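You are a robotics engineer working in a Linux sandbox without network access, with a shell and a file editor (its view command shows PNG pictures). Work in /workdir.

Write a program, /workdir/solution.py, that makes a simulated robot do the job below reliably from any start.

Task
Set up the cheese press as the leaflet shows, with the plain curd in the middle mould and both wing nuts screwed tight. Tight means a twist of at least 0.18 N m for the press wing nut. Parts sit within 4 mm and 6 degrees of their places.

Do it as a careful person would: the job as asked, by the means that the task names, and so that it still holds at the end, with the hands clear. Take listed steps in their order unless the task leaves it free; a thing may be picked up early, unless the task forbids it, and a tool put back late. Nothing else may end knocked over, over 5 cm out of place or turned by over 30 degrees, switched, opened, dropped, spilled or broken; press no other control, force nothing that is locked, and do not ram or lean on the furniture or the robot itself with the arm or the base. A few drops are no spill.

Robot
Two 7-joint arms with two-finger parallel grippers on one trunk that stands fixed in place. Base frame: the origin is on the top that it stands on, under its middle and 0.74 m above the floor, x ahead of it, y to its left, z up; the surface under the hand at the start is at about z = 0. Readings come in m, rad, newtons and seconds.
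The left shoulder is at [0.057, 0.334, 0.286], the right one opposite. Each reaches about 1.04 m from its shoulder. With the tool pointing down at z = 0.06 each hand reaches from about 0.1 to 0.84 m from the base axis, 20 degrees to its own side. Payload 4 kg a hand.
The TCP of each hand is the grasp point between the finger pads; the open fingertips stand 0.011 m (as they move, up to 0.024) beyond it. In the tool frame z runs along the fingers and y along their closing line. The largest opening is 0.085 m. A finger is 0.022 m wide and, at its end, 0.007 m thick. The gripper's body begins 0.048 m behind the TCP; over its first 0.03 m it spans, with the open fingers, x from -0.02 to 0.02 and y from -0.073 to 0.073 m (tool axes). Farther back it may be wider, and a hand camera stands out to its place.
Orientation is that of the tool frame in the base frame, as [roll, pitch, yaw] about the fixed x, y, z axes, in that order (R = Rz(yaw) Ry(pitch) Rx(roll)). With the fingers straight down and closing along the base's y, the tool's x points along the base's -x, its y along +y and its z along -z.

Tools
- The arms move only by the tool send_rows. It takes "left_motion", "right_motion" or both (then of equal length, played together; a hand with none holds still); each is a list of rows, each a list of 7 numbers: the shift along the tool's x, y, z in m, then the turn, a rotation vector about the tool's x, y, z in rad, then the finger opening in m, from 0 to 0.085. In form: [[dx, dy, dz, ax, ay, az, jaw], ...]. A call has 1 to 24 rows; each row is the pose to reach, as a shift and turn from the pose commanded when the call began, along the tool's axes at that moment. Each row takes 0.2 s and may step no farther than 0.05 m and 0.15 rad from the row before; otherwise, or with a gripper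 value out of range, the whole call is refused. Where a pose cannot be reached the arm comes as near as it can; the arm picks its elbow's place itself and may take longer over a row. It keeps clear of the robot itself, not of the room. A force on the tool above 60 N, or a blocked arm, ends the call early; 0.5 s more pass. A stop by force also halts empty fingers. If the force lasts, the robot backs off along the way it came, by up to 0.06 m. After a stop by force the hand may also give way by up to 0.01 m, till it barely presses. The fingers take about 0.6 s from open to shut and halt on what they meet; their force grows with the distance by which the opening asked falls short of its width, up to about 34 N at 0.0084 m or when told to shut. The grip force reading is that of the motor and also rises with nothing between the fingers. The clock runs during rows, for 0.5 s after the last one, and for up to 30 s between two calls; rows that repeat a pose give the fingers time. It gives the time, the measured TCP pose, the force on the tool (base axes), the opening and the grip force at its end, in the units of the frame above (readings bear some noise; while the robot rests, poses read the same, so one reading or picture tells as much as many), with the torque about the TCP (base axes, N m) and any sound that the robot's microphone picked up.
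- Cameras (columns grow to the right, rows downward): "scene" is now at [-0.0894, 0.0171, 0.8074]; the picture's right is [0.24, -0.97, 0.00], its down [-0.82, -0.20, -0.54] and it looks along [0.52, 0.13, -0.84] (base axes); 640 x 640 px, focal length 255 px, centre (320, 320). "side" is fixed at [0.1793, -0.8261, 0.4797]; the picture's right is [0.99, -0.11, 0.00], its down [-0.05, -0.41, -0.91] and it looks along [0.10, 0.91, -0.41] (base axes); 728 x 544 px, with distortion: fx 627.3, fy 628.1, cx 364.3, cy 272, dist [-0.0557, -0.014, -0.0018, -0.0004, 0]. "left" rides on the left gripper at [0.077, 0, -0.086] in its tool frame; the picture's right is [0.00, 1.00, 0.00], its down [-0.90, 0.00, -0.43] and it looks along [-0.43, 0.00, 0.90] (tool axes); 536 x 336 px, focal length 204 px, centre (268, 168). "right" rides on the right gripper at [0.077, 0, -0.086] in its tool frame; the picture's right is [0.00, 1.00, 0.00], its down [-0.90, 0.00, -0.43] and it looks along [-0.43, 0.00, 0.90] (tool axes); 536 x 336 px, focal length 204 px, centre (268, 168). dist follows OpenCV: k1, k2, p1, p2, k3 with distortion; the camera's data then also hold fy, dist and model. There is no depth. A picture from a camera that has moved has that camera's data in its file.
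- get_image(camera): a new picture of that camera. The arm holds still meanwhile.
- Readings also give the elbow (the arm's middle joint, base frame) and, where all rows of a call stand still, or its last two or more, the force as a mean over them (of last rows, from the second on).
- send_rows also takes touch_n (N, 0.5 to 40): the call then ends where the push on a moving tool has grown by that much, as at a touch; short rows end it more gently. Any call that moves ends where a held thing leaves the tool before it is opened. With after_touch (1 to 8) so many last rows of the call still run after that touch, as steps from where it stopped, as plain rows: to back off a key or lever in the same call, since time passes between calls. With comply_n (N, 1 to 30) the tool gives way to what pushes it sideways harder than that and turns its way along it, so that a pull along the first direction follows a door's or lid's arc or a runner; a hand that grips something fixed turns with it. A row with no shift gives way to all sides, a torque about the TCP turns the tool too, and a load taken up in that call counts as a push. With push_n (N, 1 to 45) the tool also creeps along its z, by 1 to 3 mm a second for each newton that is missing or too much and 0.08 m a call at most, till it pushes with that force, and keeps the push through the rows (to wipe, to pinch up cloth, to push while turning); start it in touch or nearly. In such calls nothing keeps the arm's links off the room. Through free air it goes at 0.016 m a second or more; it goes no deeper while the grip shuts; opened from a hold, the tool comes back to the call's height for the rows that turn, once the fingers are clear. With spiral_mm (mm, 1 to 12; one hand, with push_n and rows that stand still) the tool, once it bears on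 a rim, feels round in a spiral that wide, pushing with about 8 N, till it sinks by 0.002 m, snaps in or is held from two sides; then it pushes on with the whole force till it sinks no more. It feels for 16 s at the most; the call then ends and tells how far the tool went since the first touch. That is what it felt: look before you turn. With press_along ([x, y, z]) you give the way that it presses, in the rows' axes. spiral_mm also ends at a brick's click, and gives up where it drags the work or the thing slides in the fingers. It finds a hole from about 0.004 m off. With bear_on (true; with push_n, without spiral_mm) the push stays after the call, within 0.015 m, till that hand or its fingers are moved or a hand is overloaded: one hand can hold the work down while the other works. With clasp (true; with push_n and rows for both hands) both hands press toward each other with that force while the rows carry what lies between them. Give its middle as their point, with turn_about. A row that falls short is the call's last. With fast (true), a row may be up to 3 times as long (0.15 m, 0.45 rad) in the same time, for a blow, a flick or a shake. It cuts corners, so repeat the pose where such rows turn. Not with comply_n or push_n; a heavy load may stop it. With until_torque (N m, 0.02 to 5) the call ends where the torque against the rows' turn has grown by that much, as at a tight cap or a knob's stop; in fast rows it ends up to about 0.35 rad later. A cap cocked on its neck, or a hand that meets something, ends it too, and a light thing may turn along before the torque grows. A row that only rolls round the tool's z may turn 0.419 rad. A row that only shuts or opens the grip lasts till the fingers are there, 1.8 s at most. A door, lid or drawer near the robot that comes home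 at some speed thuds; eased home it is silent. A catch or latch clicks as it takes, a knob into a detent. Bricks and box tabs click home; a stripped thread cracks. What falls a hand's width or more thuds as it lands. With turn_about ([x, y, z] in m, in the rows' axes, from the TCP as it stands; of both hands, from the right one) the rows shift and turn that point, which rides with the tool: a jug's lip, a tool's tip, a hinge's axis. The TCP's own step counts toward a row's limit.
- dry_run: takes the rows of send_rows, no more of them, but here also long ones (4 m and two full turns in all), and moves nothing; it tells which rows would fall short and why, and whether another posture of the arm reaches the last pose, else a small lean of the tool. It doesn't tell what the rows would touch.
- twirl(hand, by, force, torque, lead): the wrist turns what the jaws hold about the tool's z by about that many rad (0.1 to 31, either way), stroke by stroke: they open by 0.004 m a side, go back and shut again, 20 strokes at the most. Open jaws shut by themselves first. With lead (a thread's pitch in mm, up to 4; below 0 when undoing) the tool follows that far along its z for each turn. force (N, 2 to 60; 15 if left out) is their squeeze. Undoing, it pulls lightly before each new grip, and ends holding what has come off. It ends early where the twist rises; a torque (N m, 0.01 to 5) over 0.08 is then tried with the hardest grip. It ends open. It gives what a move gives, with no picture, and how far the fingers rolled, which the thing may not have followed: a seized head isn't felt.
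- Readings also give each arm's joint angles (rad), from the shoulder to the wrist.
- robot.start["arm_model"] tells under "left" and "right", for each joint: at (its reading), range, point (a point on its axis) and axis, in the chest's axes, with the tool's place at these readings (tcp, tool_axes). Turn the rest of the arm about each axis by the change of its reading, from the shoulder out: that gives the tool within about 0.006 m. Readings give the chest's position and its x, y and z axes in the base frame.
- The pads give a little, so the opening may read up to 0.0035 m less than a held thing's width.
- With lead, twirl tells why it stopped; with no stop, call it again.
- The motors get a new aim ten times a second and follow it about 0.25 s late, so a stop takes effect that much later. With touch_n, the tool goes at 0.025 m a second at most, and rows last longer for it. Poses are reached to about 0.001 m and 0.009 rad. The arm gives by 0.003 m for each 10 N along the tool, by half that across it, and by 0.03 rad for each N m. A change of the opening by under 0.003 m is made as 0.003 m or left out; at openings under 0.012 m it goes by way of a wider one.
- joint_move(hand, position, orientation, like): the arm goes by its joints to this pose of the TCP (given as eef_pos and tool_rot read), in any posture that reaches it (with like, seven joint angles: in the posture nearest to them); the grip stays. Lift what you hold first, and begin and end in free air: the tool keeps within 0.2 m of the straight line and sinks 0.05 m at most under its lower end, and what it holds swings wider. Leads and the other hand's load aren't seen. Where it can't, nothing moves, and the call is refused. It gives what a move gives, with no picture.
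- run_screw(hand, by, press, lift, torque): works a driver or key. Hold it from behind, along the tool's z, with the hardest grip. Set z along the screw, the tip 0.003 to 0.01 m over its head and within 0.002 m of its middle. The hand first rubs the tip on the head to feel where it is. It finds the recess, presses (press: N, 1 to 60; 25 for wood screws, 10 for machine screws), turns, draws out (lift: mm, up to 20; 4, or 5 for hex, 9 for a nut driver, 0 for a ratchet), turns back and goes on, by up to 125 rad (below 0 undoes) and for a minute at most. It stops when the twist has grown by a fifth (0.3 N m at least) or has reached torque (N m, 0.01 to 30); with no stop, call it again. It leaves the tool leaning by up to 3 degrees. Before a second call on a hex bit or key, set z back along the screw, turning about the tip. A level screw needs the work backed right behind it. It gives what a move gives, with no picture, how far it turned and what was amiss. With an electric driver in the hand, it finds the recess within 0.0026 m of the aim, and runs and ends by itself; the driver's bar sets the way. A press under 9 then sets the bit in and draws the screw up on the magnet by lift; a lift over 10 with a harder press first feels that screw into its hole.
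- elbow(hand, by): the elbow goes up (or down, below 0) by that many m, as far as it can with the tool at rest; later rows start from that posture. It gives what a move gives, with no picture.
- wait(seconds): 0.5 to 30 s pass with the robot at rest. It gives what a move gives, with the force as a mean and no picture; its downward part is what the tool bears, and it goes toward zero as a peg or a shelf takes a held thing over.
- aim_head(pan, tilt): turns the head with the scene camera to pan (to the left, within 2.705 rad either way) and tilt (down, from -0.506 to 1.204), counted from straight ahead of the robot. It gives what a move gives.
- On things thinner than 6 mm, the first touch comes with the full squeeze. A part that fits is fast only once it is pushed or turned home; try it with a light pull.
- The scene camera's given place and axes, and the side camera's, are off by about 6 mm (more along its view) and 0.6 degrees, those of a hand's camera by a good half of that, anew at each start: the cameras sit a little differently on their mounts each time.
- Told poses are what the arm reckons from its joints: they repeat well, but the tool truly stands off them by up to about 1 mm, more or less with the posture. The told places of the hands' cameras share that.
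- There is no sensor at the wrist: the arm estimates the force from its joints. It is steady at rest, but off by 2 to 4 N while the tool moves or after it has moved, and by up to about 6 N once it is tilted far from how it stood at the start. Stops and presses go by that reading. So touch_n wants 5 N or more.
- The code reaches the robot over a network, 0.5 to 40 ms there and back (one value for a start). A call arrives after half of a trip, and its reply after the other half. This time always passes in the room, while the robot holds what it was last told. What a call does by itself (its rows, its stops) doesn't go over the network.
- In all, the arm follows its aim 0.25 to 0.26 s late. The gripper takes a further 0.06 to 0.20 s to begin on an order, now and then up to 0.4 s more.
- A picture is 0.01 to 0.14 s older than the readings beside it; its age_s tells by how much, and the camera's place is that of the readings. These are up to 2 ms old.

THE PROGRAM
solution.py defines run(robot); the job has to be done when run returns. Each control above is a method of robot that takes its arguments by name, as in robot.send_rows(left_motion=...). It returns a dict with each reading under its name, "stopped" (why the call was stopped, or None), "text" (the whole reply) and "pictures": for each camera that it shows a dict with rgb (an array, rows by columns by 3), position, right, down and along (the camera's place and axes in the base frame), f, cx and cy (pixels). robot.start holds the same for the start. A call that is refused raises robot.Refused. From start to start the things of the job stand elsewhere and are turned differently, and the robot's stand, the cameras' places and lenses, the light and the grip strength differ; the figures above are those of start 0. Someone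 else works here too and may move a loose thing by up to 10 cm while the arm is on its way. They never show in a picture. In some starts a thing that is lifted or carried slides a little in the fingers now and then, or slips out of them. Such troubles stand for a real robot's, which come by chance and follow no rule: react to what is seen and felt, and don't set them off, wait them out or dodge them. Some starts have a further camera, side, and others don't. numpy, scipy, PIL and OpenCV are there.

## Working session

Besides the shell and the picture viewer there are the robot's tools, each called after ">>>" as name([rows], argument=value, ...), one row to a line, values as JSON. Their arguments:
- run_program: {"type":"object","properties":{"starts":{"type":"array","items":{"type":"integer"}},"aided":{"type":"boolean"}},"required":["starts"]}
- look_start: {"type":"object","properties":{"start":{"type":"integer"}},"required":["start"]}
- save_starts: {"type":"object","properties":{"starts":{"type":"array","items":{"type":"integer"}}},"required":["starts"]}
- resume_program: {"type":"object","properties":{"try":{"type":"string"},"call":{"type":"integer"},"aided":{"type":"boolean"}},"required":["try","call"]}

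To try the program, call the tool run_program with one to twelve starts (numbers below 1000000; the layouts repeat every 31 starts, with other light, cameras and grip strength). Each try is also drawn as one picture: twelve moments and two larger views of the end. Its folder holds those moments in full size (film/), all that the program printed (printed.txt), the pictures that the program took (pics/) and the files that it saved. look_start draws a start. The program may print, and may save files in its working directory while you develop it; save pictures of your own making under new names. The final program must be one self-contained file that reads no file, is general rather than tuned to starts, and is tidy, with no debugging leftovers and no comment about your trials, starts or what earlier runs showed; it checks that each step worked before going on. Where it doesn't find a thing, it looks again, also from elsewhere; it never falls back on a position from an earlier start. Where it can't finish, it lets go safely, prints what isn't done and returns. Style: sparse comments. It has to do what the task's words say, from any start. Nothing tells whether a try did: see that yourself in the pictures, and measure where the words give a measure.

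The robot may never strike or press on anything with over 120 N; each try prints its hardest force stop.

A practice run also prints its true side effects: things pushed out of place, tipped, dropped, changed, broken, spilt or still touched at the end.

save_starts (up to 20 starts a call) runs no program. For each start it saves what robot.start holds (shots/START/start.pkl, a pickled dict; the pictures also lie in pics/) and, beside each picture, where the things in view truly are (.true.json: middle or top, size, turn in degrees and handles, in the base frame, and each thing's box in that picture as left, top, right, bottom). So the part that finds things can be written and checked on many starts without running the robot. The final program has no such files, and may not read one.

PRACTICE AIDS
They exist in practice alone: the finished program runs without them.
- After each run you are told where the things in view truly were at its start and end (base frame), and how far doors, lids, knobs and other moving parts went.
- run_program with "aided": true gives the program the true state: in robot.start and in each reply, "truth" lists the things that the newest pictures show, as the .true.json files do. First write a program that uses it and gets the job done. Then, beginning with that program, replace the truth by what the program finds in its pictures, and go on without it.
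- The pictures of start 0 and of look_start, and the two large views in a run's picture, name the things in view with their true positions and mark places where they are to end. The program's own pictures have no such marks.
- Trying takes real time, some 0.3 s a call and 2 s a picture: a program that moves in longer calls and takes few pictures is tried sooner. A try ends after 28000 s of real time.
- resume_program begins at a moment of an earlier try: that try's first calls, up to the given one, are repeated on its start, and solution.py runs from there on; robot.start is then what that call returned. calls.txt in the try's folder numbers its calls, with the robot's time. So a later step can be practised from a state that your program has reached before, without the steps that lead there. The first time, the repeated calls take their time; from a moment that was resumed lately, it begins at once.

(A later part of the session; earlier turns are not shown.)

>>> resume_program(try="060_start3069", call=412)

```text
start 3069: the program ran to its end; ended at 667 s after 88 calls; force stops 0; side effects: none; picture: runs/064_start3069/film.png
truly, at the start (base frame, m): cheese press foot middle [0.38, 0.1, 0.088], turned -90.0 degrees; whey pan middle [0.495, 0.375, 0.014], turned -90.0 degrees; draining plate middle [0.365, 0.468, 0.016], turned 106.0 degrees; cheese mould middle [0.434, -0.1, 0.03], turned 43.0 degrees; chilli curd middle [0.415, -0.195, 0.021], turned -90.0 degrees; cheese follower middle [0.335, -0.11, 0.024], turned -90.0 degrees; cheese mould middle [0.495, -0.195, 0.03], turned -90.0 degrees; plain curd middle [0.407, -0.338, 0.018], turned -106.0 degrees; cheese follower middle [0.18, -0.035, 0.016], turned -32.0 degrees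; cheese mould middle [0.488, -0.29, 0.03], turned -17.0 degrees; herb curd middle [0.498, 0.06, 0.021], turned -129.0 degrees; cheese follower middle [0.318, -0.272, 0.024], turned 141.0 degrees; wooden press bar middle [0.181, 0.334, 0.007], turned 80.0 degrees; red press bar middle [0.252, 0.37, 0.022], turned -90.0 degrees; press spring middle [0.209, 0.032, 0.012], turned 117.0 degrees; brass press washer middle [0.255, -0.096, 0.017], turned -90.0 degrees
truly, at the end (base frame, m): cheese press foot middle [0.38, 0.1, 0.088], turned -90.0 degrees; whey pan middle [0.38, 0.1, 0.038], turned -90.0 degrees; draining plate middle [0.379, 0.101, 0.044], turned 90.0 degrees; cheese mould middle [0.378, 0.167, 0.07], turned 28.0 degrees; chilli curd middle [0.378, 0.166, 0.065], turned -80.0 degrees; cheese follower middle [0.335, -0.11, 0.024], turned -90.0 degrees; cheese mould middle [0.379, 0.1, 0.07], turned -60.0 degrees; plain curd middle [0.378, 0.101, 0.065], turned -79.0 degrees; cheese follower middle [0.18, -0.035, 0.016], turned -32.0 degrees; cheese mould middle [0.379, 0.034, 0.07], turned 13.0 degrees; herb curd middle [0.379, 0.034, 0.065], turned -149.0 degrees; cheese follower middle [0.318, -0.272, 0.024], turned 141.0 degrees; wooden press bar middle [0.181, 0.334, 0.007], turned 80.0 degrees; red press bar middle [0.252, 0.37, 0.022], turned -90.0 degrees; press spring middle [0.209, 0.032, 0.012], turned 117.0 degrees; brass press washer middle [0.255, -0.096, 0.017], turned -90.0 degrees
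```

```bash
cd /workdir; grep -v "steady" runs/064_start3069/log.txt | cut -c1-170
```

```text
 339 == plain curd [0. 0. 4.]
 345   foot 0.72 0.73 [-0.05  1.01 -0.  ] 0.03
 354   retraced [('plain curd', array([384.98,  91.47,  89.54]), 0, 90, 0.52)]
 354   mould [0. 0. 2.] 0.89 0.89
 354   mould [ 11.25 -10.     4.  ] 0.83 0.45
 355   dry left hand would fall short: row 5, 6, 7 (row 5: joint 6, 7 at its end (1 is at the shoulder); short by 0.002 m and 1.361 rad; another posture of the arm reache
 362   reseat [-11.37   9.86  -0.  ] [-11.29   9.6   -2.93] 0.0504
 363   reseat [-10.59   9.    -3.43]
 365   mould [ 1.25 -1.25  0.  ] 0.87 0.87
 372   foot 0.75 0.75 [-0.23  1.01 -0.  ] 0.05
 372   mould [0.   1.25 0.  ] 0.89 0.89
 372   mould [0. 0. 0.] 0.89 0.89
 372   mould [1.25 0.   0.  ] 0.87 0.87
 381   curd in mould 0.63
 381 == herb curd [0. 0. 4.]
 382   plan left cost 2.2 lean 0 [0.5  0.06 0.04] [0.83 1.6  0.8  1.2 ]
 389   seen herb curd 0.85 moved [ 0.5  -0.43 -0.22] z 7.3 tilt 0.1
 389   there 0.73 support 0.80
 394   there 0.75 support 0.80
 401   grip 38.9 [ 0.31  0.33 -0.3 ] F 1.6 jaw 39.0
 406   in hand 0.59 0.60 [-0.25  0.02  0.33  0.64] [-1.17  0.03  1.71 -0.17] w 38.9
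 409   in hand 0.63 0.64 [-0.39  0.08  0.66  0.12] [-1.47  0.02  2.27 -0.18] w 38.9
 412   in hand 0.58 0.60 [-0.47  0.1   0.66  0.2 ] [-0.83  0.04  1.09 -0.1 ] w 38.9
 412   coarse [0.  0.7 0. ] 1.00
 412   seat [-0.32  0.42 -0.12] 0.00 support [0.89 0.89 0.83]
 417    settle 4 [ 0.44 -0.14 -0.01  0.44 -0.14 -0.01]
 418   enter False [ 0.45  0.22 30.39] depth 39.0 release 27.0 [ 0.7 -0.8  1.3]
 419   down [ 0.45  0.22 26.89] [0.7 0.2 1.8]
 427   placed [ 0.36 -0.15 -0.1 ] yaw -0.00 tilt 0.3 judge 0.66
 427 == follower [ 0.  0. 30.]
 427 end t 667.2
```

```bash
cd /workdir && ./mkfinal && python /tmp/w/lint.py; cp -r dev dev_065; cp solution.py solution_065.py
```

```text
2102 solution.py
long lines []
debug words []
unused local outline {'eye', 'gap'}
unused local lying {'yaw'}
```

>>> run_program(starts=[3079,3080,3081,3082,3083,3084,3085,3086,3087,3089,3090,3091])

```text
start 3079: the program ran to its end; ended at 1718 s after 1235 calls; force stops 0; side effects: none; picture: runs/065_start3079/film.png
truly, at the start (base frame, m): cheese press foot middle [0.38, 0.0, 0.088], turned -90.0 degrees; whey pan middle [0.491, 0.257, 0.014], turned -92.0 degrees; draining plate middle [0.405, 0.29, 0.016], turned -90.0 degrees; cheese mould middle [0.495, -0.21, 0.03], turned -90.0 degrees; chilli curd middle [0.416, -0.317, 0.021], turned -15.0 degrees; cheese follower middle [0.496, -0.123, 0.024], turned 159.0 degrees; cheese mould middle [0.495, -0.295, 0.03], turned -90.0 degrees; plain curd middle [0.415, -0.38, 0.021], turned -90.0 degrees; cheese follower middle [0.335, -0.295, 0.024], turned -90.0 degrees; cheese mould middle [0.496, -0.393, 0.03], turned -97.0 degrees; herb curd middle [0.341, -0.205, 0.021], turned 24.0 degrees; cheese follower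 middle [0.343, -0.399, 0.024], turned 11.0 degrees; wooden press bar middle [0.312, 0.27, 0.025], turned -90.0 degrees; red press bar middle [0.252, 0.27, 0.022], turned -90.0 degrees; press spring middle [0.14, -0.056, 0.012], turned 56.0 degrees; brass press washer middle [0.255, -0.196, 0.017], turned -90.0 degrees
truly, at the end (base frame, m): cheese press foot middle [0.38, 0.0, 0.088], turned -90.0 degrees; whey pan middle [0.381, 0.001, 0.037], turned -90.0 degrees; draining plate middle [0.381, 0.001, 0.043], turned -90.0 degrees; cheese mould middle [0.381, 0.066, 0.069], turned -61.0 degrees; chilli curd middle [0.381, 0.068, 0.065], turned -1.0 degrees; cheese follower middle [0.38, 0.065, 0.094], turned -172.0 degrees; cheese mould middle [0.38, -0.066, 0.069], turned -75.0 degrees; plain curd middle [0.381, 0.0, 0.064], turned -49.0 degrees; cheese follower middle [0.381, 0.0, 0.093], turned -45.0 degrees; cheese mould middle [0.381, 0.0, 0.069], turned -39.0 degrees; herb curd middle [0.38, -0.064, 0.064], turned 13.0 degrees; cheese follower middle [0.381, -0.066, 0.093], turned 41.0 degrees; wooden press bar middle [0.381, 0.0, 0.116], turned -90.0 degrees; red press bar middle [0.38, 0.0, 0.151], turned -90.0 degrees; press spring middle [0.38, -0.127, 0.135], turned 37.0 degrees; brass press washer middle [0.381, 0.128, 0.158], turned -61.0 degrees

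start 3080: the program ran to its end; ended at 1669 s after 1187 calls; force stops 0; side effects: none; picture: runs/065_start3080/film.png
truly, at the start (base frame, m): cheese press foot middle [0.38, 0.0, 0.088], turned -90.0 degrees; whey pan middle [0.495, 0.275, 0.014], turned -90.0 degrees; draining plate middle [0.405, 0.29, 0.016], turned -90.0 degrees; cheese mould middle [0.495, -0.21, 0.03], turned -90.0 degrees; chilli curd middle [0.415, -0.295, 0.021], turned -90.0 degrees; cheese follower middle [0.491, -0.108, 0.024], turned -31.0 degrees; cheese mould middle [0.514, -0.3, 0.03], turned 86.0 degrees; plain curd middle [0.415, -0.38, 0.021], turned -90.0 degrees; cheese follower middle [0.164, -0.13, 0.016], turned 119.0 degrees; cheese mould middle [0.495, -0.38, 0.03], turned -90.0 degrees; herb curd middle [0.415, -0.21, 0.021], turned -90.0 degrees; cheese follower middle [0.33, -0.239, 0.024], turned 149.0 degrees; wooden press bar middle [0.312, 0.27, 0.025], turned -90.0 degrees; red press bar middle [0.252, 0.27, 0.022], turned -90.0 degrees; press spring middle [0.205, 0.012, 0.012], turned 85.0 degrees; brass press washer middle [0.255, -0.196, 0.017], turned -90.0 degrees
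truly, at the end (base frame, m): cheese press foot middle [0.378, -0.002, 0.088], turned -91.0 degrees; whey pan middle [0.379, -0.001, 0.037], turned -91.0 degrees; draining plate middle [0.378, -0.001, 0.043], turned -91.0 degrees; cheese mould middle [0.379, 0.065, 0.069], turned -60.0 degrees; chilli curd middle [0.378, 0.066, 0.065], turned -55.0 degrees; cheese follower middle [0.379, 0.066, 0.094], turned -16.0 degrees; cheese mould middle [0.378, 0.0, 0.069], turned 131.0 degrees; plain curd middle [0.378, 0.0, 0.064], turned -50.0 degrees; cheese follower middle [0.378, -0.066, 0.093], turned 148.0 degrees; cheese mould middle [0.377, -0.066, 0.069], turned -46.0 degrees; herb curd middle [0.378, -0.065, 0.064], turned -80.0 degrees; cheese follower middle [0.379, 0.0, 0.093], turned 178.0 degrees; wooden press bar middle [0.379, -0.002, 0.116], turned -91.0 degrees; red press bar middle [0.379, -0.002, 0.151], turned -91.0 degrees; press spring middle [0.377, -0.129, 0.135], turned 39.0 degrees; brass press washer middle [0.381, 0.127, 0.158], turned -61.0 degrees

start 3081: the program ran to its end; ended at 2037 s after 1371 calls; force stops 0; side effects: none; picture: runs/065_start3081/film.png
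truly, at the start (base frame, m): cheese press foot middle [0.33, 0.0, 0.088], turned -90.0 degrees; whey pan middle [0.445, 0.275, 0.014], turned -90.0 degrees; draining plate middle [0.355, 0.29, 0.016], turned -90.0 degrees; cheese mould middle [0.445, -0.21, 0.03], turned -90.0 degrees; chilli curd middle [0.365, -0.295, 0.021], turned -90.0 degrees; cheese follower middle [0.31, -0.197, 0.024], turned 176.0 degrees; cheese mould middle [0.464, -0.302, 0.03], turned -103.0 degrees; plain curd middle [0.365, -0.38, 0.021], turned -90.0 degrees; cheese follower middle [0.003, -0.098, 0.016], turned 118.0 degrees; cheese mould middle [0.452, -0.403, 0.03], turned -62.0 degrees; herb curd middle [0.375, -0.194, 0.021], turned -119.0 degrees; cheese follower middle [0.294, -0.333, 0.024], turned -52.0 degrees; wooden press bar middle [0.262, 0.27, 0.025], turned -90.0 degrees; red press bar middle [0.202, 0.27, 0.022], turned -90.0 degrees; press spring middle [0.196, 0.021, 0.02], turned -85.0 degrees; brass press washer middle [0.205, -0.196, 0.017], turned -90.0 degrees
truly, at the end (base frame, m): cheese press foot middle [0.33, 0.0, 0.088], turned -90.0 degrees; whey pan middle [0.33, 0.0, 0.037], turned -90.0 degrees; draining plate middle [0.331, 0.001, 0.043], turned -90.0 degrees; cheese mould middle [0.33, 0.067, 0.069], turned -45.0 degrees; chilli curd middle [0.33, 0.068, 0.065], turned -81.0 degrees; cheese follower middle [0.331, 0.067, 0.094], turned -153.0 degrees; cheese mould middle [0.33, 0.001, 0.069], turned -59.0 degrees; plain curd middle [0.33, 0.001, 0.064], turned -64.0 degrees; cheese follower middle [0.332, -0.064, 0.093], turned 178.0 degrees; cheese mould middle [0.332, -0.064, 0.069], turned -15.0 degrees; herb curd middle [0.33, -0.064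, 0.064], turned -118.0 degrees; cheese follower middle [0.331, 0.001, 0.093], turned -7.0 degrees; wooden press bar middle [0.331, -0.001, 0.116], turned -90.0 degrees; red press bar middle [0.331, 0.0, 0.151], turned -90.0 degrees; press spring middle [0.331, 0.128, 0.136], turned -76.0 degrees; brass press washer middle [0.33, 0.128, 0.158], turned -60.0 degrees

start 3082: the program ran to its end; ended at 1943 s after 1399 calls; force stops 0; side effects: none; picture: runs/065_start3082/film.png
truly, at the start (base frame, m): cheese press foot middle [0.38, 0.0, 0.088], turned -90.0 degrees; whey pan middle [0.495, 0.275, 0.014], turned -90.0 degrees; draining plate middle [0.402, 0.361, 0.016], turned 96.0 degrees; cheese mould middle [0.495, -0.21, 0.03], turned -90.0 degrees; chilli curd middle [0.428, -0.281, 0.021], turned -102.0 degrees; cheese follower middle [0.503, -0.054, 0.024], turned 81.0 degrees; cheese mould middle [0.495, -0.295, 0.03], turned -90.0 degrees; plain curd middle [0.406, -0.4, 0.021], turned 36.0 degrees; cheese follower middle [0.33, -0.282, 0.024], turned 135.0 degrees; cheese mould middle [0.5, -0.438, 0.028], turned -4.0 degrees; herb curd middle [0.387, -0.211, 0.021], turned -99.0 degrees; cheese follower middle [0.335, -0.38, 0.024], turned -90.0 degrees; wooden press bar middle [0.312, 0.27, 0.025], turned -90.0 degrees; red press bar middle [0.252, 0.27, 0.022], turned -90.0 degrees; press spring middle [0.231, 0.079, 0.02], turned 143.0 degrees; brass press washer middle [0.255, -0.196, 0.017], turned -90.0 degrees
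truly, at the end (base frame, m): cheese press foot middle [0.38, 0.0, 0.088], turned -90.0 degrees; whey pan middle [0.38, -0.001, 0.037], turned -90.0 degrees; draining plate middle [0.381, 0.0, 0.043], turned 90.0 degrees; cheese mould middle [0.381, 0.066, 0.069], turned -60.0 degrees; chilli curd middle [0.382, 0.066, 0.065], turned -86.0 degrees; cheese follower middle [0.381, 0.067, 0.094], turned 80.0 degrees; cheese mould middle [0.381, -0.001, 0.069], turned -75.0 degrees; plain curd middle [0.381, -0.001, 0.064], turned 80.0 degrees; cheese follower middle [0.381, 0.0, 0.093], turned 165.0 degrees; cheese mould middle [0.381, -0.066, 0.069], turned 70.0 degrees; herb curd middle [0.381, -0.066, 0.064], turned -116.0 degrees; cheese follower middle [0.381, -0.067, 0.093], turned -76.0 degrees; wooden press bar middle [0.381, 0.0, 0.116], turned -90.0 degrees; red press bar middle [0.381, 0.0, 0.151], turned -90.0 degrees; press spring middle [0.38, 0.128, 0.136], turned 157.0 degrees; brass press washer middle [0.381, 0.128, 0.158], turned -73.0 degrees

start 3083: the program ran to its end; ended at 1658 s after 1177 calls; force stops 0; side effects: none; picture: runs/065_start3083/film.png
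truly, at the start (base frame, m): cheese press foot middle [0.38, 0.0, 0.088], turned -90.0 degrees; whey pan middle [0.495, 0.275, 0.014], turned -90.0 degrees; draining plate middle [0.405, 0.29, 0.016], turned -90.0 degrees; cheese mould middle [0.495, -0.21, 0.03], turned -90.0 degrees; chilli curd middle [0.415, -0.295, 0.021], turned -90.0 degrees; cheese follower middle [0.335, -0.21, 0.024], turned -90.0 degrees; cheese mould middle [0.495, -0.295, 0.03], turned -90.0 degrees; plain curd middle [0.408, -0.406, 0.021], turned 7.0 degrees; cheese follower middle [0.335, -0.295, 0.024], turned -90.0 degrees; cheese mould middle [0.507, -0.447, 0.026], turned 50.0 degrees; herb curd middle [0.415, -0.21, 0.021], turned -90.0 degrees; cheese follower middle [0.284, -0.114, 0.024], turned 115.0 degrees; wooden press bar middle [0.312, 0.27, 0.025], turned -90.0 degrees; red press bar middle [0.252, 0.27, 0.022], turned -90.0 degrees; press spring middle [0.23, -0.09, 0.02], turned -179.0 degrees; brass press washer middle [0.255, -0.196, 0.017], turned -90.0 degrees
truly, at the end (base frame, m): cheese press foot middle [0.38, 0.0, 0.088], turned -90.0 degrees; whey pan middle [0.379, 0.0, 0.037], turned -90.0 degrees; draining plate middle [0.38, -0.001, 0.043], turned -90.0 degrees; cheese mould middle [0.38, 0.065, 0.069], turned -61.0 degrees; chilli curd middle [0.38, 0.064, 0.065], turned -80.0 degrees; cheese follower middle [0.378, -0.001, 0.093], turned -75.0 degrees; cheese mould middle [0.379, -0.001, 0.069], turned -45.0 degrees; plain curd middle [0.38, -0.001, 0.064], turned 47.0 degrees; cheese follower middle [0.381, -0.067, 0.093], turned -90.0 degrees; cheese mould middle [0.38, -0.067, 0.069], turned 96.0 degrees; herb curd middle [0.381, -0.066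, 0.064], turned -80.0 degrees; cheese follower middle [0.379, 0.065, 0.094], turned 147.0 degrees; wooden press bar middle [0.38, 0.0, 0.116], turned -90.0 degrees; red press bar middle [0.38, 0.001, 0.151], turned -90.0 degrees; press spring middle [0.38, 0.127, 0.136], turned -147.0 degrees; brass press washer middle [0.381, 0.128, 0.158], turned -60.0 degrees

start 3084: the program ran to its end; ended at 2402 s after 1573 calls; force stops 0; side effects: none; picture: runs/065_start3084/film.png
truly, at the start (base frame, m): cheese press foot middle [0.38, 0.05, 0.088], turned -90.0 degrees; whey pan middle [0.495, 0.325, 0.014], turned -90.0 degrees; draining plate middle [0.405, 0.34, 0.016], turned -90.0 degrees; cheese mould middle [0.495, -0.16, 0.03], turned -90.0 degrees; chilli curd middle [0.407, -0.233, 0.021], turned 44.0 degrees; cheese follower middle [0.335, -0.16, 0.024], turned -90.0 degrees; cheese mould middle [0.495, -0.245, 0.03], turned -90.0 degrees; plain curd middle [0.401, -0.309, 0.021], turned -121.0 degrees; cheese follower middle [0.171, -0.125, 0.016], turned 99.0 degrees; cheese mould middle [0.476, -0.319, 0.03], turned 70.0 degrees; herb curd middle [0.477, 0.015, 0.021], turned 73.0 degrees; cheese follower middle [0.334, -0.233, 0.024], turned 136.0 degrees; wooden press bar middle [0.302, 0.375, 0.023], turned 92.0 degrees; red press bar middle [0.252, 0.32, 0.022], turned -90.0 degrees; press spring middle [0.202, 0.088, 0.012], turned 30.0 degrees; brass press washer middle [0.255, -0.146, 0.017], turned -90.0 degrees
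truly, at the end (base frame, m): cheese press foot middle [0.38, 0.05, 0.088], turned -90.0 degrees; whey pan middle [0.38, 0.05, 0.037], turned -90.0 degrees; draining plate middle [0.381, 0.051, 0.043], turned -90.0 degrees; cheese mould middle [0.382, 0.117, 0.069], turned -61.0 degrees; chilli curd middle [0.38, 0.117, 0.065], turned 53.0 degrees; cheese follower middle [0.381, 0.117, 0.093], turned -60.0 degrees; cheese mould middle [0.381, 0.051, 0.069], turned -40.0 degrees; plain curd middle [0.38, 0.05, 0.064], turned -97.0 degrees; cheese follower middle [0.381, 0.05, 0.093], turned 144.0 degrees; cheese mould middle [0.381, -0.016, 0.069], turned 100.0 degrees; herb curd middle [0.381, -0.015, 0.064], turned 53.0 degrees; cheese follower middle [0.381, -0.016, 0.093], turned 121.0 degrees; wooden press bar middle [0.38, 0.05, 0.116], turned 90.0 degrees; red press bar middle [0.38, 0.05, 0.151], turned -90.0 degrees; press spring middle [0.38, 0.178, 0.136], turned 52.0 degrees; brass press washer middle [0.38, 0.178, 0.158], turned -46.0 degrees

start 3085: the program ran to its end; ended at 1957 s after 1391 calls; force stops 0; side effects: none; picture: runs/065_start3085/film.png
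truly, at the start (base frame, m): cheese press foot middle [0.38, 0.0, 0.088], turned -90.0 degrees; whey pan middle [0.496, 0.373, 0.014], turned -89.0 degrees; draining plate middle [0.405, 0.29, 0.016], turned -90.0 degrees; cheese mould middle [0.493, -0.155, 0.03], turned 81.0 degrees; chilli curd middle [0.415, -0.295, 0.021], turned -90.0 degrees; cheese follower middle [0.335, -0.21, 0.024], turned -90.0 degrees; cheese mould middle [0.495, -0.295, 0.03], turned -90.0 degrees; plain curd middle [0.403, -0.384, 0.021], turned -8.0 degrees; cheese follower middle [0.323, -0.335, 0.024], turned 176.0 degrees; cheese mould middle [0.495, -0.38, 0.03], turned -90.0 degrees; herb curd middle [0.415, -0.21, 0.021], turned -90.0 degrees; cheese follower middle [0.308, -0.409, 0.024], turned -34.0 degrees; wooden press bar middle [0.312, 0.27, 0.025], turned -90.0 degrees; red press bar middle [0.252, 0.27, 0.022], turned -90.0 degrees; press spring middle [0.178, 0.054, 0.012], turned 11.0 degrees; brass press washer middle [0.255, -0.196, 0.017], turned -90.0 degrees
truly, at the end (base frame, m): cheese press foot middle [0.379, 0.0, 0.088], turned -90.0 degrees; whey pan middle [0.379, 0.0, 0.037], turned -90.0 degrees; draining plate middle [0.38, 0.002, 0.043], turned -90.0 degrees; cheese mould middle [0.381, -0.064, 0.069], turned 114.0 degrees; chilli curd middle [0.38, 0.068, 0.065], turned -56.0 degrees; cheese follower middle [0.38, 0.068, 0.094], turned -60.0 degrees; cheese mould middle [0.38, 0.068, 0.069], turned -45.0 degrees; plain curd middle [0.38, 0.003, 0.064], turned 26.0 degrees; cheese follower middle [0.38, 0.003, 0.093], turned -139.0 degrees; cheese mould middle [0.38, 0.002, 0.069], turned -45.0 degrees; herb curd middle [0.381, -0.062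, 0.064], turned -79.0 degrees; cheese follower middle [0.381, -0.065, 0.093], turned -19.0 degrees; wooden press bar middle [0.38, 0.0, 0.116], turned -91.0 degrees; red press bar middle [0.38, 0.0, 0.151], turned -90.0 degrees; press spring middle [0.38, 0.127, 0.136], turned 55.0 degrees; brass press washer middle [0.381, 0.128, 0.158], turned -60.0 degrees

start 3086: the program ran to its end; ended at 1664 s after 1230 calls; force stops 0; side effects: none; picture: runs/065_start3086/film.png
truly, at the start (base frame, m): cheese press foot middle [0.38, 0.1, 0.088], turned -90.0 degrees; whey pan middle [0.495, 0.375, 0.014], turned -90.0 degrees; draining plate middle [0.405, 0.39, 0.016], turned -90.0 degrees; cheese mould middle [0.495, -0.11, 0.03], turned -90.0 degrees; chilli curd middle [0.427, -0.205, 0.021], turned -70.0 degrees; cheese follower middle [0.335, -0.11, 0.024], turned -90.0 degrees; cheese mould middle [0.495, -0.195, 0.03], turned -90.0 degrees; plain curd middle [0.424, -0.307, 0.021], turned 113.0 degrees; cheese follower middle [0.157, -0.041, 0.016], turned -38.0 degrees; cheese mould middle [0.504, -0.346, 0.026], turned 161.0 degrees; herb curd middle [0.474, 0.05, 0.021], turned 8.0 degrees; cheese follower middle [0.346, -0.315, 0.024], turned -34.0 degrees; wooden press bar middle [0.312, 0.37, 0.025], turned -90.0 degrees; red press bar middle [0.252, 0.37, 0.022], turned -90.0 degrees; press spring middle [0.242, 0.146, 0.02], turned -146.0 degrees; brass press washer middle [0.255, -0.096, 0.017], turned -90.0 degrees
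truly, at the end (base frame, m): cheese press foot middle [0.38, 0.1, 0.088], turned -90.0 degrees; whey pan middle [0.38, 0.101, 0.037], turned -90.0 degrees; draining plate middle [0.38, 0.103, 0.043], turned -90.0 degrees; cheese mould middle [0.379, 0.168, 0.069], turned -105.0 degrees; chilli curd middle [0.381, 0.167, 0.065], turned -56.0 degrees; cheese follower middle [0.379, 0.168, 0.093], turned -60.0 degrees; cheese mould middle [0.379, 0.038, 0.069], turned -60.0 degrees; plain curd middle [0.379, 0.103, 0.064], turned 143.0 degrees; cheese follower middle [0.378, 0.104, 0.093], turned -53.0 degrees; cheese mould middle [0.379, 0.103, 0.069], turned -142.0 degrees; herb curd middle [0.38, 0.039, 0.064], turned 24.0 degrees; cheese follower middle [0.38, 0.038, 0.093], turned -34.0 degrees; wooden press bar middle [0.381, 0.101, 0.116], turned -90.0 degrees; red press bar middle [0.38, 0.101, 0.151], turned -90.0 degrees; press spring middle [0.38, 0.227, 0.136], turned -111.0 degrees; brass press washer middle [0.381, 0.228, 0.158], turned -45.0 degrees

start 3087: the program ran to its end; ended at 1737 s after 1222 calls; force stops 0; side effects: none; picture: runs/065_start3087/film.png
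truly, at the start (base frame, m): cheese press foot middle [0.38, 0.05, 0.088], turned -90.0 degrees; whey pan middle [0.495, 0.325, 0.014], turned -90.0 degrees; draining plate middle [0.397, 0.378, 0.016], turned -86.0 degrees; cheese mould middle [0.495, -0.16, 0.03], turned -90.0 degrees; chilli curd middle [0.415, -0.245, 0.021], turned -90.0 degrees; cheese follower middle [0.354, -0.163, 0.024], turned -24.0 degrees; cheese mould middle [0.495, -0.245, 0.03], turned -90.0 degrees; plain curd middle [0.389, -0.36, 0.021], turned -177.0 degrees; cheese follower middle [0.335, -0.245, 0.024], turned -90.0 degrees; cheese mould middle [0.512, -0.315, 0.03], turned 177.0 degrees; herb curd middle [0.479, 0.028, 0.021], turned -83.0 degrees; cheese follower middle [0.322, -0.333, 0.024], turned 123.0 degrees; wooden press bar middle [0.312, 0.32, 0.025], turned -90.0 degrees; red press bar middle [0.252, 0.32, 0.022], turned -90.0 degrees; press spring middle [0.202, -0.043, 0.012], turned -121.0 degrees; brass press washer middle [0.255, -0.146, 0.017], turned -90.0 degrees
truly, at the end (base frame, m): cheese press foot middle [0.38, 0.05, 0.088], turned -90.0 degrees; whey pan middle [0.38, 0.05, 0.037], turned -90.0 degrees; draining plate middle [0.381, 0.05, 0.043], turned -90.0 degrees; cheese mould middle [0.382, 0.116, 0.069], turned -60.0 degrees; chilli curd middle [0.382, 0.117, 0.065], turned -80.0 degrees; cheese follower middle [0.382, 0.116, 0.093], turned 6.0 degrees; cheese mould middle [0.381, 0.05, 0.069], turned -45.0 degrees; plain curd middle [0.38, 0.05, 0.064], turned -149.0 degrees; cheese follower middle [0.381, 0.05, 0.093], turned -60.0 degrees; cheese mould middle [0.38, -0.017, 0.069], turned -153.0 degrees; herb curd middle [0.38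, -0.017, 0.064], turned -79.0 degrees; cheese follower middle [0.381, -0.017, 0.093], turned 107.0 degrees; wooden press bar middle [0.38, 0.05, 0.116], turned -90.0 degrees; red press bar middle [0.38, 0.049, 0.151], turned -90.0 degrees; press spring middle [0.379, -0.077, 0.135], turned -127.0 degrees; brass press washer middle [0.381, 0.178, 0.158], turned -45.0 degrees

start 3089: the program ran to its end; ended at 1803 s after 1269 calls; force stops 0; side effects: none; picture: runs/065_start3089/film.png
truly, at the start (base frame, m): cheese press foot middle [0.38, -0.05, 0.088], turned -90.0 degrees; whey pan middle [0.495, 0.225, 0.014], turned -90.0 degrees; draining plate middle [0.405, 0.24, 0.016], turned -90.0 degrees; cheese mould middle [0.488, -0.233, 0.03], turned -17.0 degrees; chilli curd middle [0.415, -0.345, 0.021], turned -90.0 degrees; cheese follower middle [0.335, -0.26, 0.024], turned -90.0 degrees; cheese mould middle [0.495, -0.345, 0.03], turned -90.0 degrees; plain curd middle [0.415, -0.43, 0.021], turned -90.0 degrees; cheese follower middle [0.337, -0.366, 0.024], turned -170.0 degrees; cheese mould middle [0.495, -0.43, 0.03], turned -90.0 degrees; herb curd middle [0.397, -0.273, 0.021], turned -92.0 degrees; cheese follower middle [0.324, -0.45, 0.024], turned -103.0 degrees; wooden press bar middle [0.298, 0.181, 0.025], turned -90.0 degrees; red press bar middle [0.252, 0.22, 0.022], turned -90.0 degrees; press spring middle [0.156, 0.006, 0.012], turned 21.0 degrees; brass press washer middle [0.255, -0.246, 0.017], turned -90.0 degrees
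truly, at the end (base frame, m): cheese press foot middle [0.38, -0.05, 0.088], turned -90.0 degrees; whey pan middle [0.381, -0.05, 0.037], turned -90.0 degrees; draining plate middle [0.382, -0.05, 0.043], turned -90.0 degrees; cheese mould middle [0.381, 0.016, 0.069], turned 15.0 degrees; chilli curd middle [0.381, 0.016, 0.065], turned -57.0 degrees; cheese follower middle [0.381, 0.016, 0.094], turned -60.0 degrees; cheese mould middle [0.381, -0.049, 0.069], turned -45.0 degrees; plain curd middle [0.381, -0.049, 0.064], turned -41.0 degrees; cheese follower middle [0.382, -0.049, 0.093], turned -131.0 degrees; cheese mould middle [0.382, -0.116, 0.069], turned -45.0 degrees; herb curd middle [0.383, -0.115, 0.064], turned -81.0 degrees; cheese follower middle [0.382, -0.116, 0.093], turned -73.0 degrees; wooden press bar middle [0.38, -0.051, 0.116], turned -90.0 degrees; red press bar middle [0.381, -0.05, 0.151], turned -90.0 degrees; press spring middle [0.381, -0.177, 0.135], turned -26.0 degrees; brass press washer middle [0.381, 0.078, 0.158], turned -60.0 degrees

start 3090: the program ran to its end; ended at 2391 s after 1624 calls; force stops 0; side effects: none; picture: runs/065_start3090/film.png
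truly, at the start (base frame, m): cheese press foot middle [0.38, 0.0, 0.088], turned -90.0 degrees; whey pan middle [0.495, 0.275, 0.014], turned -90.0 degrees; draining plate middle [0.405, 0.29, 0.016], turned -90.0 degrees; cheese mould middle [0.482, -0.175, 0.03], turned -79.0 degrees; chilli curd middle [0.419, -0.321, 0.021], turned -55.0 degrees; cheese follower middle [0.348, -0.229, 0.024], turned -102.0 degrees; cheese mould middle [0.495, -0.295, 0.03], turned -90.0 degrees; plain curd middle [0.392, -0.422, 0.021], turned 161.0 degrees; cheese follower middle [0.108, -0.185, 0.016], turned 87.0 degrees; cheese mould middle [0.498, -0.402, 0.03], turned -75.0 degrees; herb curd middle [0.486, 0.005, 0.021], turned 58.0 degrees; cheese follower middle [0.254, -0.44, 0.021], turned 76.0 degrees; wooden press bar middle [0.312, 0.27, 0.025], turned -90.0 degrees; red press bar middle [0.252, 0.27, 0.022], turned -90.0 degrees; press spring middle [0.258, -0.071, 0.02], turned 80.0 degrees; brass press washer middle [0.255, -0.196, 0.017], turned -90.0 degrees
truly, at the end (base frame, m): cheese press foot middle [0.38, 0.0, 0.088], turned -90.0 degrees; whey pan middle [0.381, 0.001, 0.037], turned -90.0 degrees; draining plate middle [0.381, 0.0, 0.043], turned -90.0 degrees; cheese mould middle [0.381, 0.067, 0.069], turned -48.0 degrees; chilli curd middle [0.38, 0.068, 0.065], turned -26.0 degrees; cheese follower middle [0.38, 0.067, 0.093], turned -74.0 degrees; cheese mould middle [0.381, 0.001, 0.069], turned -45.0 degrees; plain curd middle [0.381, 0.001, 0.064], turned -153.0 degrees; cheese follower middle [0.382, 0.002, 0.093], turned 132.0 degrees; cheese mould middle [0.381, -0.065, 0.069], turned -30.0 degrees; herb curd middle [0.379, -0.064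, 0.064], turned 86.0 degrees; cheese follower middle [0.38, -0.065, 0.093], turned 151.0 degrees; wooden press bar middle [0.381, 0.0, 0.116], turned -90.0 degrees; red press bar middle [0.38, 0.001, 0.151], turned -90.0 degrees; press spring middle [0.379, -0.127, 0.135], turned -140.0 degrees; brass press washer middle [0.381, 0.128, 0.158], turned -61.0 degrees

start 3091: the program ran to its end; ended at 1929 s after 1294 calls; force stops 0; side effects: none; picture: runs/065_start3091/film.png
truly, at the start (base frame, m): cheese press foot middle [0.38, 0.1, 0.088], turned -90.0 degrees; whey pan middle [0.495, 0.375, 0.014], turned -90.0 degrees; draining plate middle [0.405, 0.39, 0.016], turned -90.0 degrees; cheese mould middle [0.487, -0.097, 0.03], turned -41.0 degrees; chilli curd middle [0.415, -0.195, 0.021], turned -90.0 degrees; cheese follower middle [0.335, -0.11, 0.024], turned -90.0 degrees; cheese mould middle [0.495, -0.195, 0.03], turned -90.0 degrees; plain curd middle [0.404, -0.264, 0.021], turned 53.0 degrees; cheese follower middle [0.318, -0.213, 0.024], turned -166.0 degrees; cheese mould middle [0.495, -0.28, 0.03], turned -90.0 degrees; herb curd middle [0.415, -0.11, 0.021], turned -90.0 degrees; cheese follower middle [0.335, -0.28, 0.024], turned -90.0 degrees; wooden press bar middle [0.312, 0.37, 0.025], turned -90.0 degrees; red press bar middle [0.252, 0.37, 0.022], turned -90.0 degrees; press spring middle [0.149, 0.093, 0.012], turned -119.0 degrees; brass press washer middle [0.255, -0.096, 0.017], turned -90.0 degrees
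truly, at the end (base frame, m): cheese press foot middle [0.38, 0.1, 0.088], turned -90.0 degrees; whey pan middle [0.38, 0.101, 0.037], turned 90.0 degrees; draining plate middle [0.38, 0.101, 0.043], turned -90.0 degrees; cheese mould middle [0.379, 0.167, 0.069], turned -56.0 degrees; chilli curd middle [0.379, 0.166, 0.065], turned -81.0 degrees; cheese follower middle [0.378, 0.167, 0.093], turned -60.0 degrees; cheese mould middle [0.379, 0.101, 0.069], turned -61.0 degrees; plain curd middle [0.379, 0.102, 0.064], turned 72.0 degrees; cheese follower middle [0.378, 0.101, 0.093], turned -141.0 degrees; cheese mould middle [0.38, 0.035, 0.069], turned -60.0 degrees; herb curd middle [0.38, 0.035, 0.064], turned -79.0 degrees; cheese follower middle [0.38, 0.035, 0.093], turned -90.0 degrees; wooden press bar middle [0.38, 0.101, 0.116], turned -90.0 degrees; red press bar middle [0.38, 0.101, 0.151], turned -90.0 degrees; press spring middle [0.38, -0.027, 0.135], turned -160.0 degrees; brass press washer middle [0.381, 0.228, 0.158], turned -45.0 degrees
```

```bash
cd /workdir; cmp solution.py runs/065_start3079/solution.py && echo same; wc -c runs/065_*/printed.txt | tail -1; ls runs/065_start3079/film | tail -4; sed -n '/def tighten/,/def assemble/p;/def screw/,/^$/p' solution.py | head -90; cat > /tmp/w/end.py <<'EOF'
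import glob, os, json, cv2, numpy as np
ims=[]
for d in sorted(glob.glob('/workdir/runs/065_*')):
    fs=sorted(glob.glob(d+'/pics/*.png'),key=lambda f:int(os.path.basename(f).split('_')[0]))
    fs=[f for f in fs if not os.path.basename(f).startswith('000_')]
    z=[json.load(open(f[:-3]+'json'))['position'][2] for f in fs]
    high=[int(os.path.basename(f).split('_')[0]) for f,h in zip(fs,z) if abs(h-0.345)<0.004]
    later=[n for n in high if n>60]
    groups=[n for i,n in enumerate(later) if i==0 or n-later[i-1]>12]
    print(os.path.basename(d),'pics',len(fs),'look-rounds at',groups)
    for f in (fs[-3],fs[-1]):
        im=cv2.resize(cv2.imread(f),None,fx=0.75,fy=0.75,interpolation=cv2.INTER_AREA); cv2.putText(im,d[-4:]+' '+os.path.basename(f)[:-4],(3,14),0,0.5,(0,255,255),1); ims.append(im)
cv2.imwrite('/workdir/pics/a.png',np.vstack([np.hstack(ims[i:i+4]) for i in range(0,len(ims),4)]))
EOF
./py /tmp/w/end.py
```

```text
same
0 total
08_975s.png
09_1201s.png
10_1407s.png
11_1718s.png
    def screw(self, nut, arm, until=None):
        """Turns a nut by its hub, half a turn at a stroke, down to the height until or else till it is tight."""
        while self.upset:
            self.review(self.upset)
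        tips, self.upset = self.foot.pose.p[2] + (NUT_SEAT + 2.5) * MM, arm

    def tighten(self):
        """Runs the first nut down to its washer, so that the bars stay level, then tightens the two by turns till neither gives."""
        pairs = list(zip(self.fitted[-2:], self.turners))
        washer = self.foot.pose.p[2] + (NUT_SEAT + 1.2) * MM
        self.insist(lambda: self.screw(*pairs[0], until=washer), 'the wing nuts are not screwed down', 8)
        for k in range(1, 9):
            if self.insist(lambda: self.screw(*pairs[k % 2]), 'the wing nuts are not tight', 8) < 0.9 and k > 2:
                break
        if any(nut.pose.p[2] > washer + 1.5 * MM for nut, _ in pairs):
            raise Trouble('a wing nut binds above its washer')

    def assemble(self):
065_start3079 pics 187 look-rounds at [256, 627, 725]
065_start3080 pics 181 look-rounds at [92, 581, 675]
065_start3081 pics 204 look-rounds at [92, 191, 674, 761, 1031]
065_start3082 pics 199 look-rounds at [586, 735, 886]
065_start3083 pics 181 look-rounds at [92, 149, 617]
065_start3084 pics 231 look-rounds at [97, 155, 613, 908, 1177, 1307]
065_start3085 pics 211 look-rounds at [97, 152, 301, 660, 752]
065_start3086 pics 188 look-rounds at [264, 609, 695, 758]
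065_start3087 pics 179 look-rounds at [580]
065_start3089 pics 187 look-rounds at [98, 630, 736]
065_start3090 pics 245 look-rounds at [92, 140, 190, 755, 890, 1049, 1067, 1106, 1204]
065_start3091 pics 198 look-rounds at [98, 143, 186, 726]
```

View /workdir/pics/a.png

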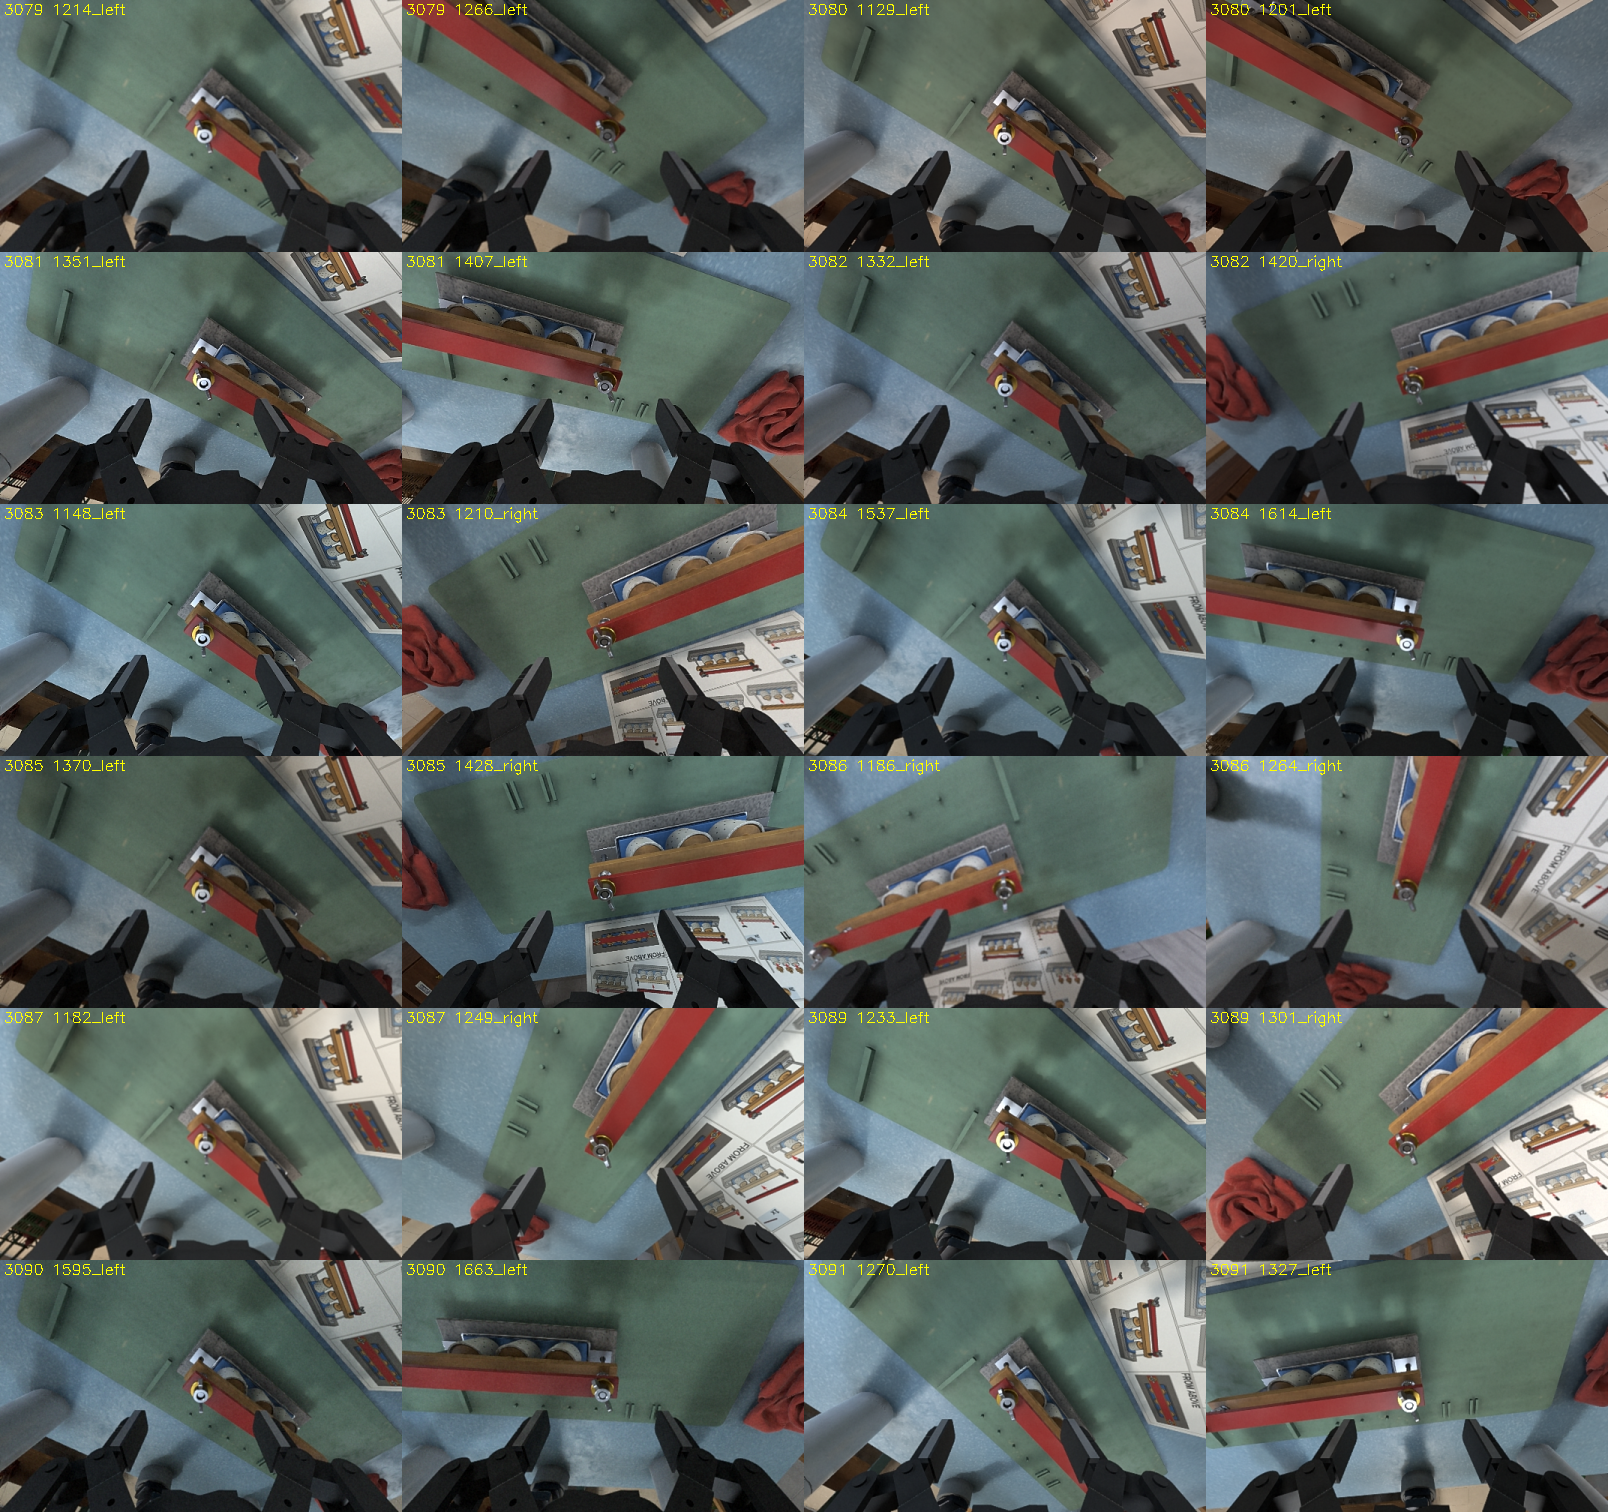

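```bash
cd /workdir && cat > /tmp/w/mis.py <<'EOF'
import glob, os, json, cv2, numpy as np
ims=[]
for d in sorted(glob.glob('/workdir/runs/065_*')):
    num=lambda f:int(os.path.basename(f).split('_')[0])
    fs=[f for f in sorted(glob.glob(d+'/pics/*.png'),key=num) if num(f)]
    z=[json.load(open(f[:-3]+'json'))['position'][2] for f in fs]
    hi=[i for i,(f,h) in enumerate(zip(fs,z)) if abs(h-0.345)<0.004 and num(f)>60]
    for k,i in enumerate(hi):
        if k==0 or num(fs[i])-num(fs[hi[k-1]])>12:
            for f in (fs[i-1],fs[i]):
                im=cv2.resize(cv2.imread(f),None,fx=0.45,fy=0.45,interpolation=cv2.INTER_AREA); cv2.putText(im,d[-4:]+' '+str(num(f)),(3,12),0,0.45,(0,255,255),1); ims.append(im)
while len(ims)%8: ims.append(ims[0]*0)
cv2.imwrite('/workdir/pics/a.png',np.vstack([np.hstack(ims[i:i+8]) for i in range(0,len(ims),8)]))
EOF
./py /tmp/w/mis.py; cmp solution.py solution_065.py && grep -n "open(\|pickle\|truth\|#D" solution.py | head
```

```text
(no output)
```

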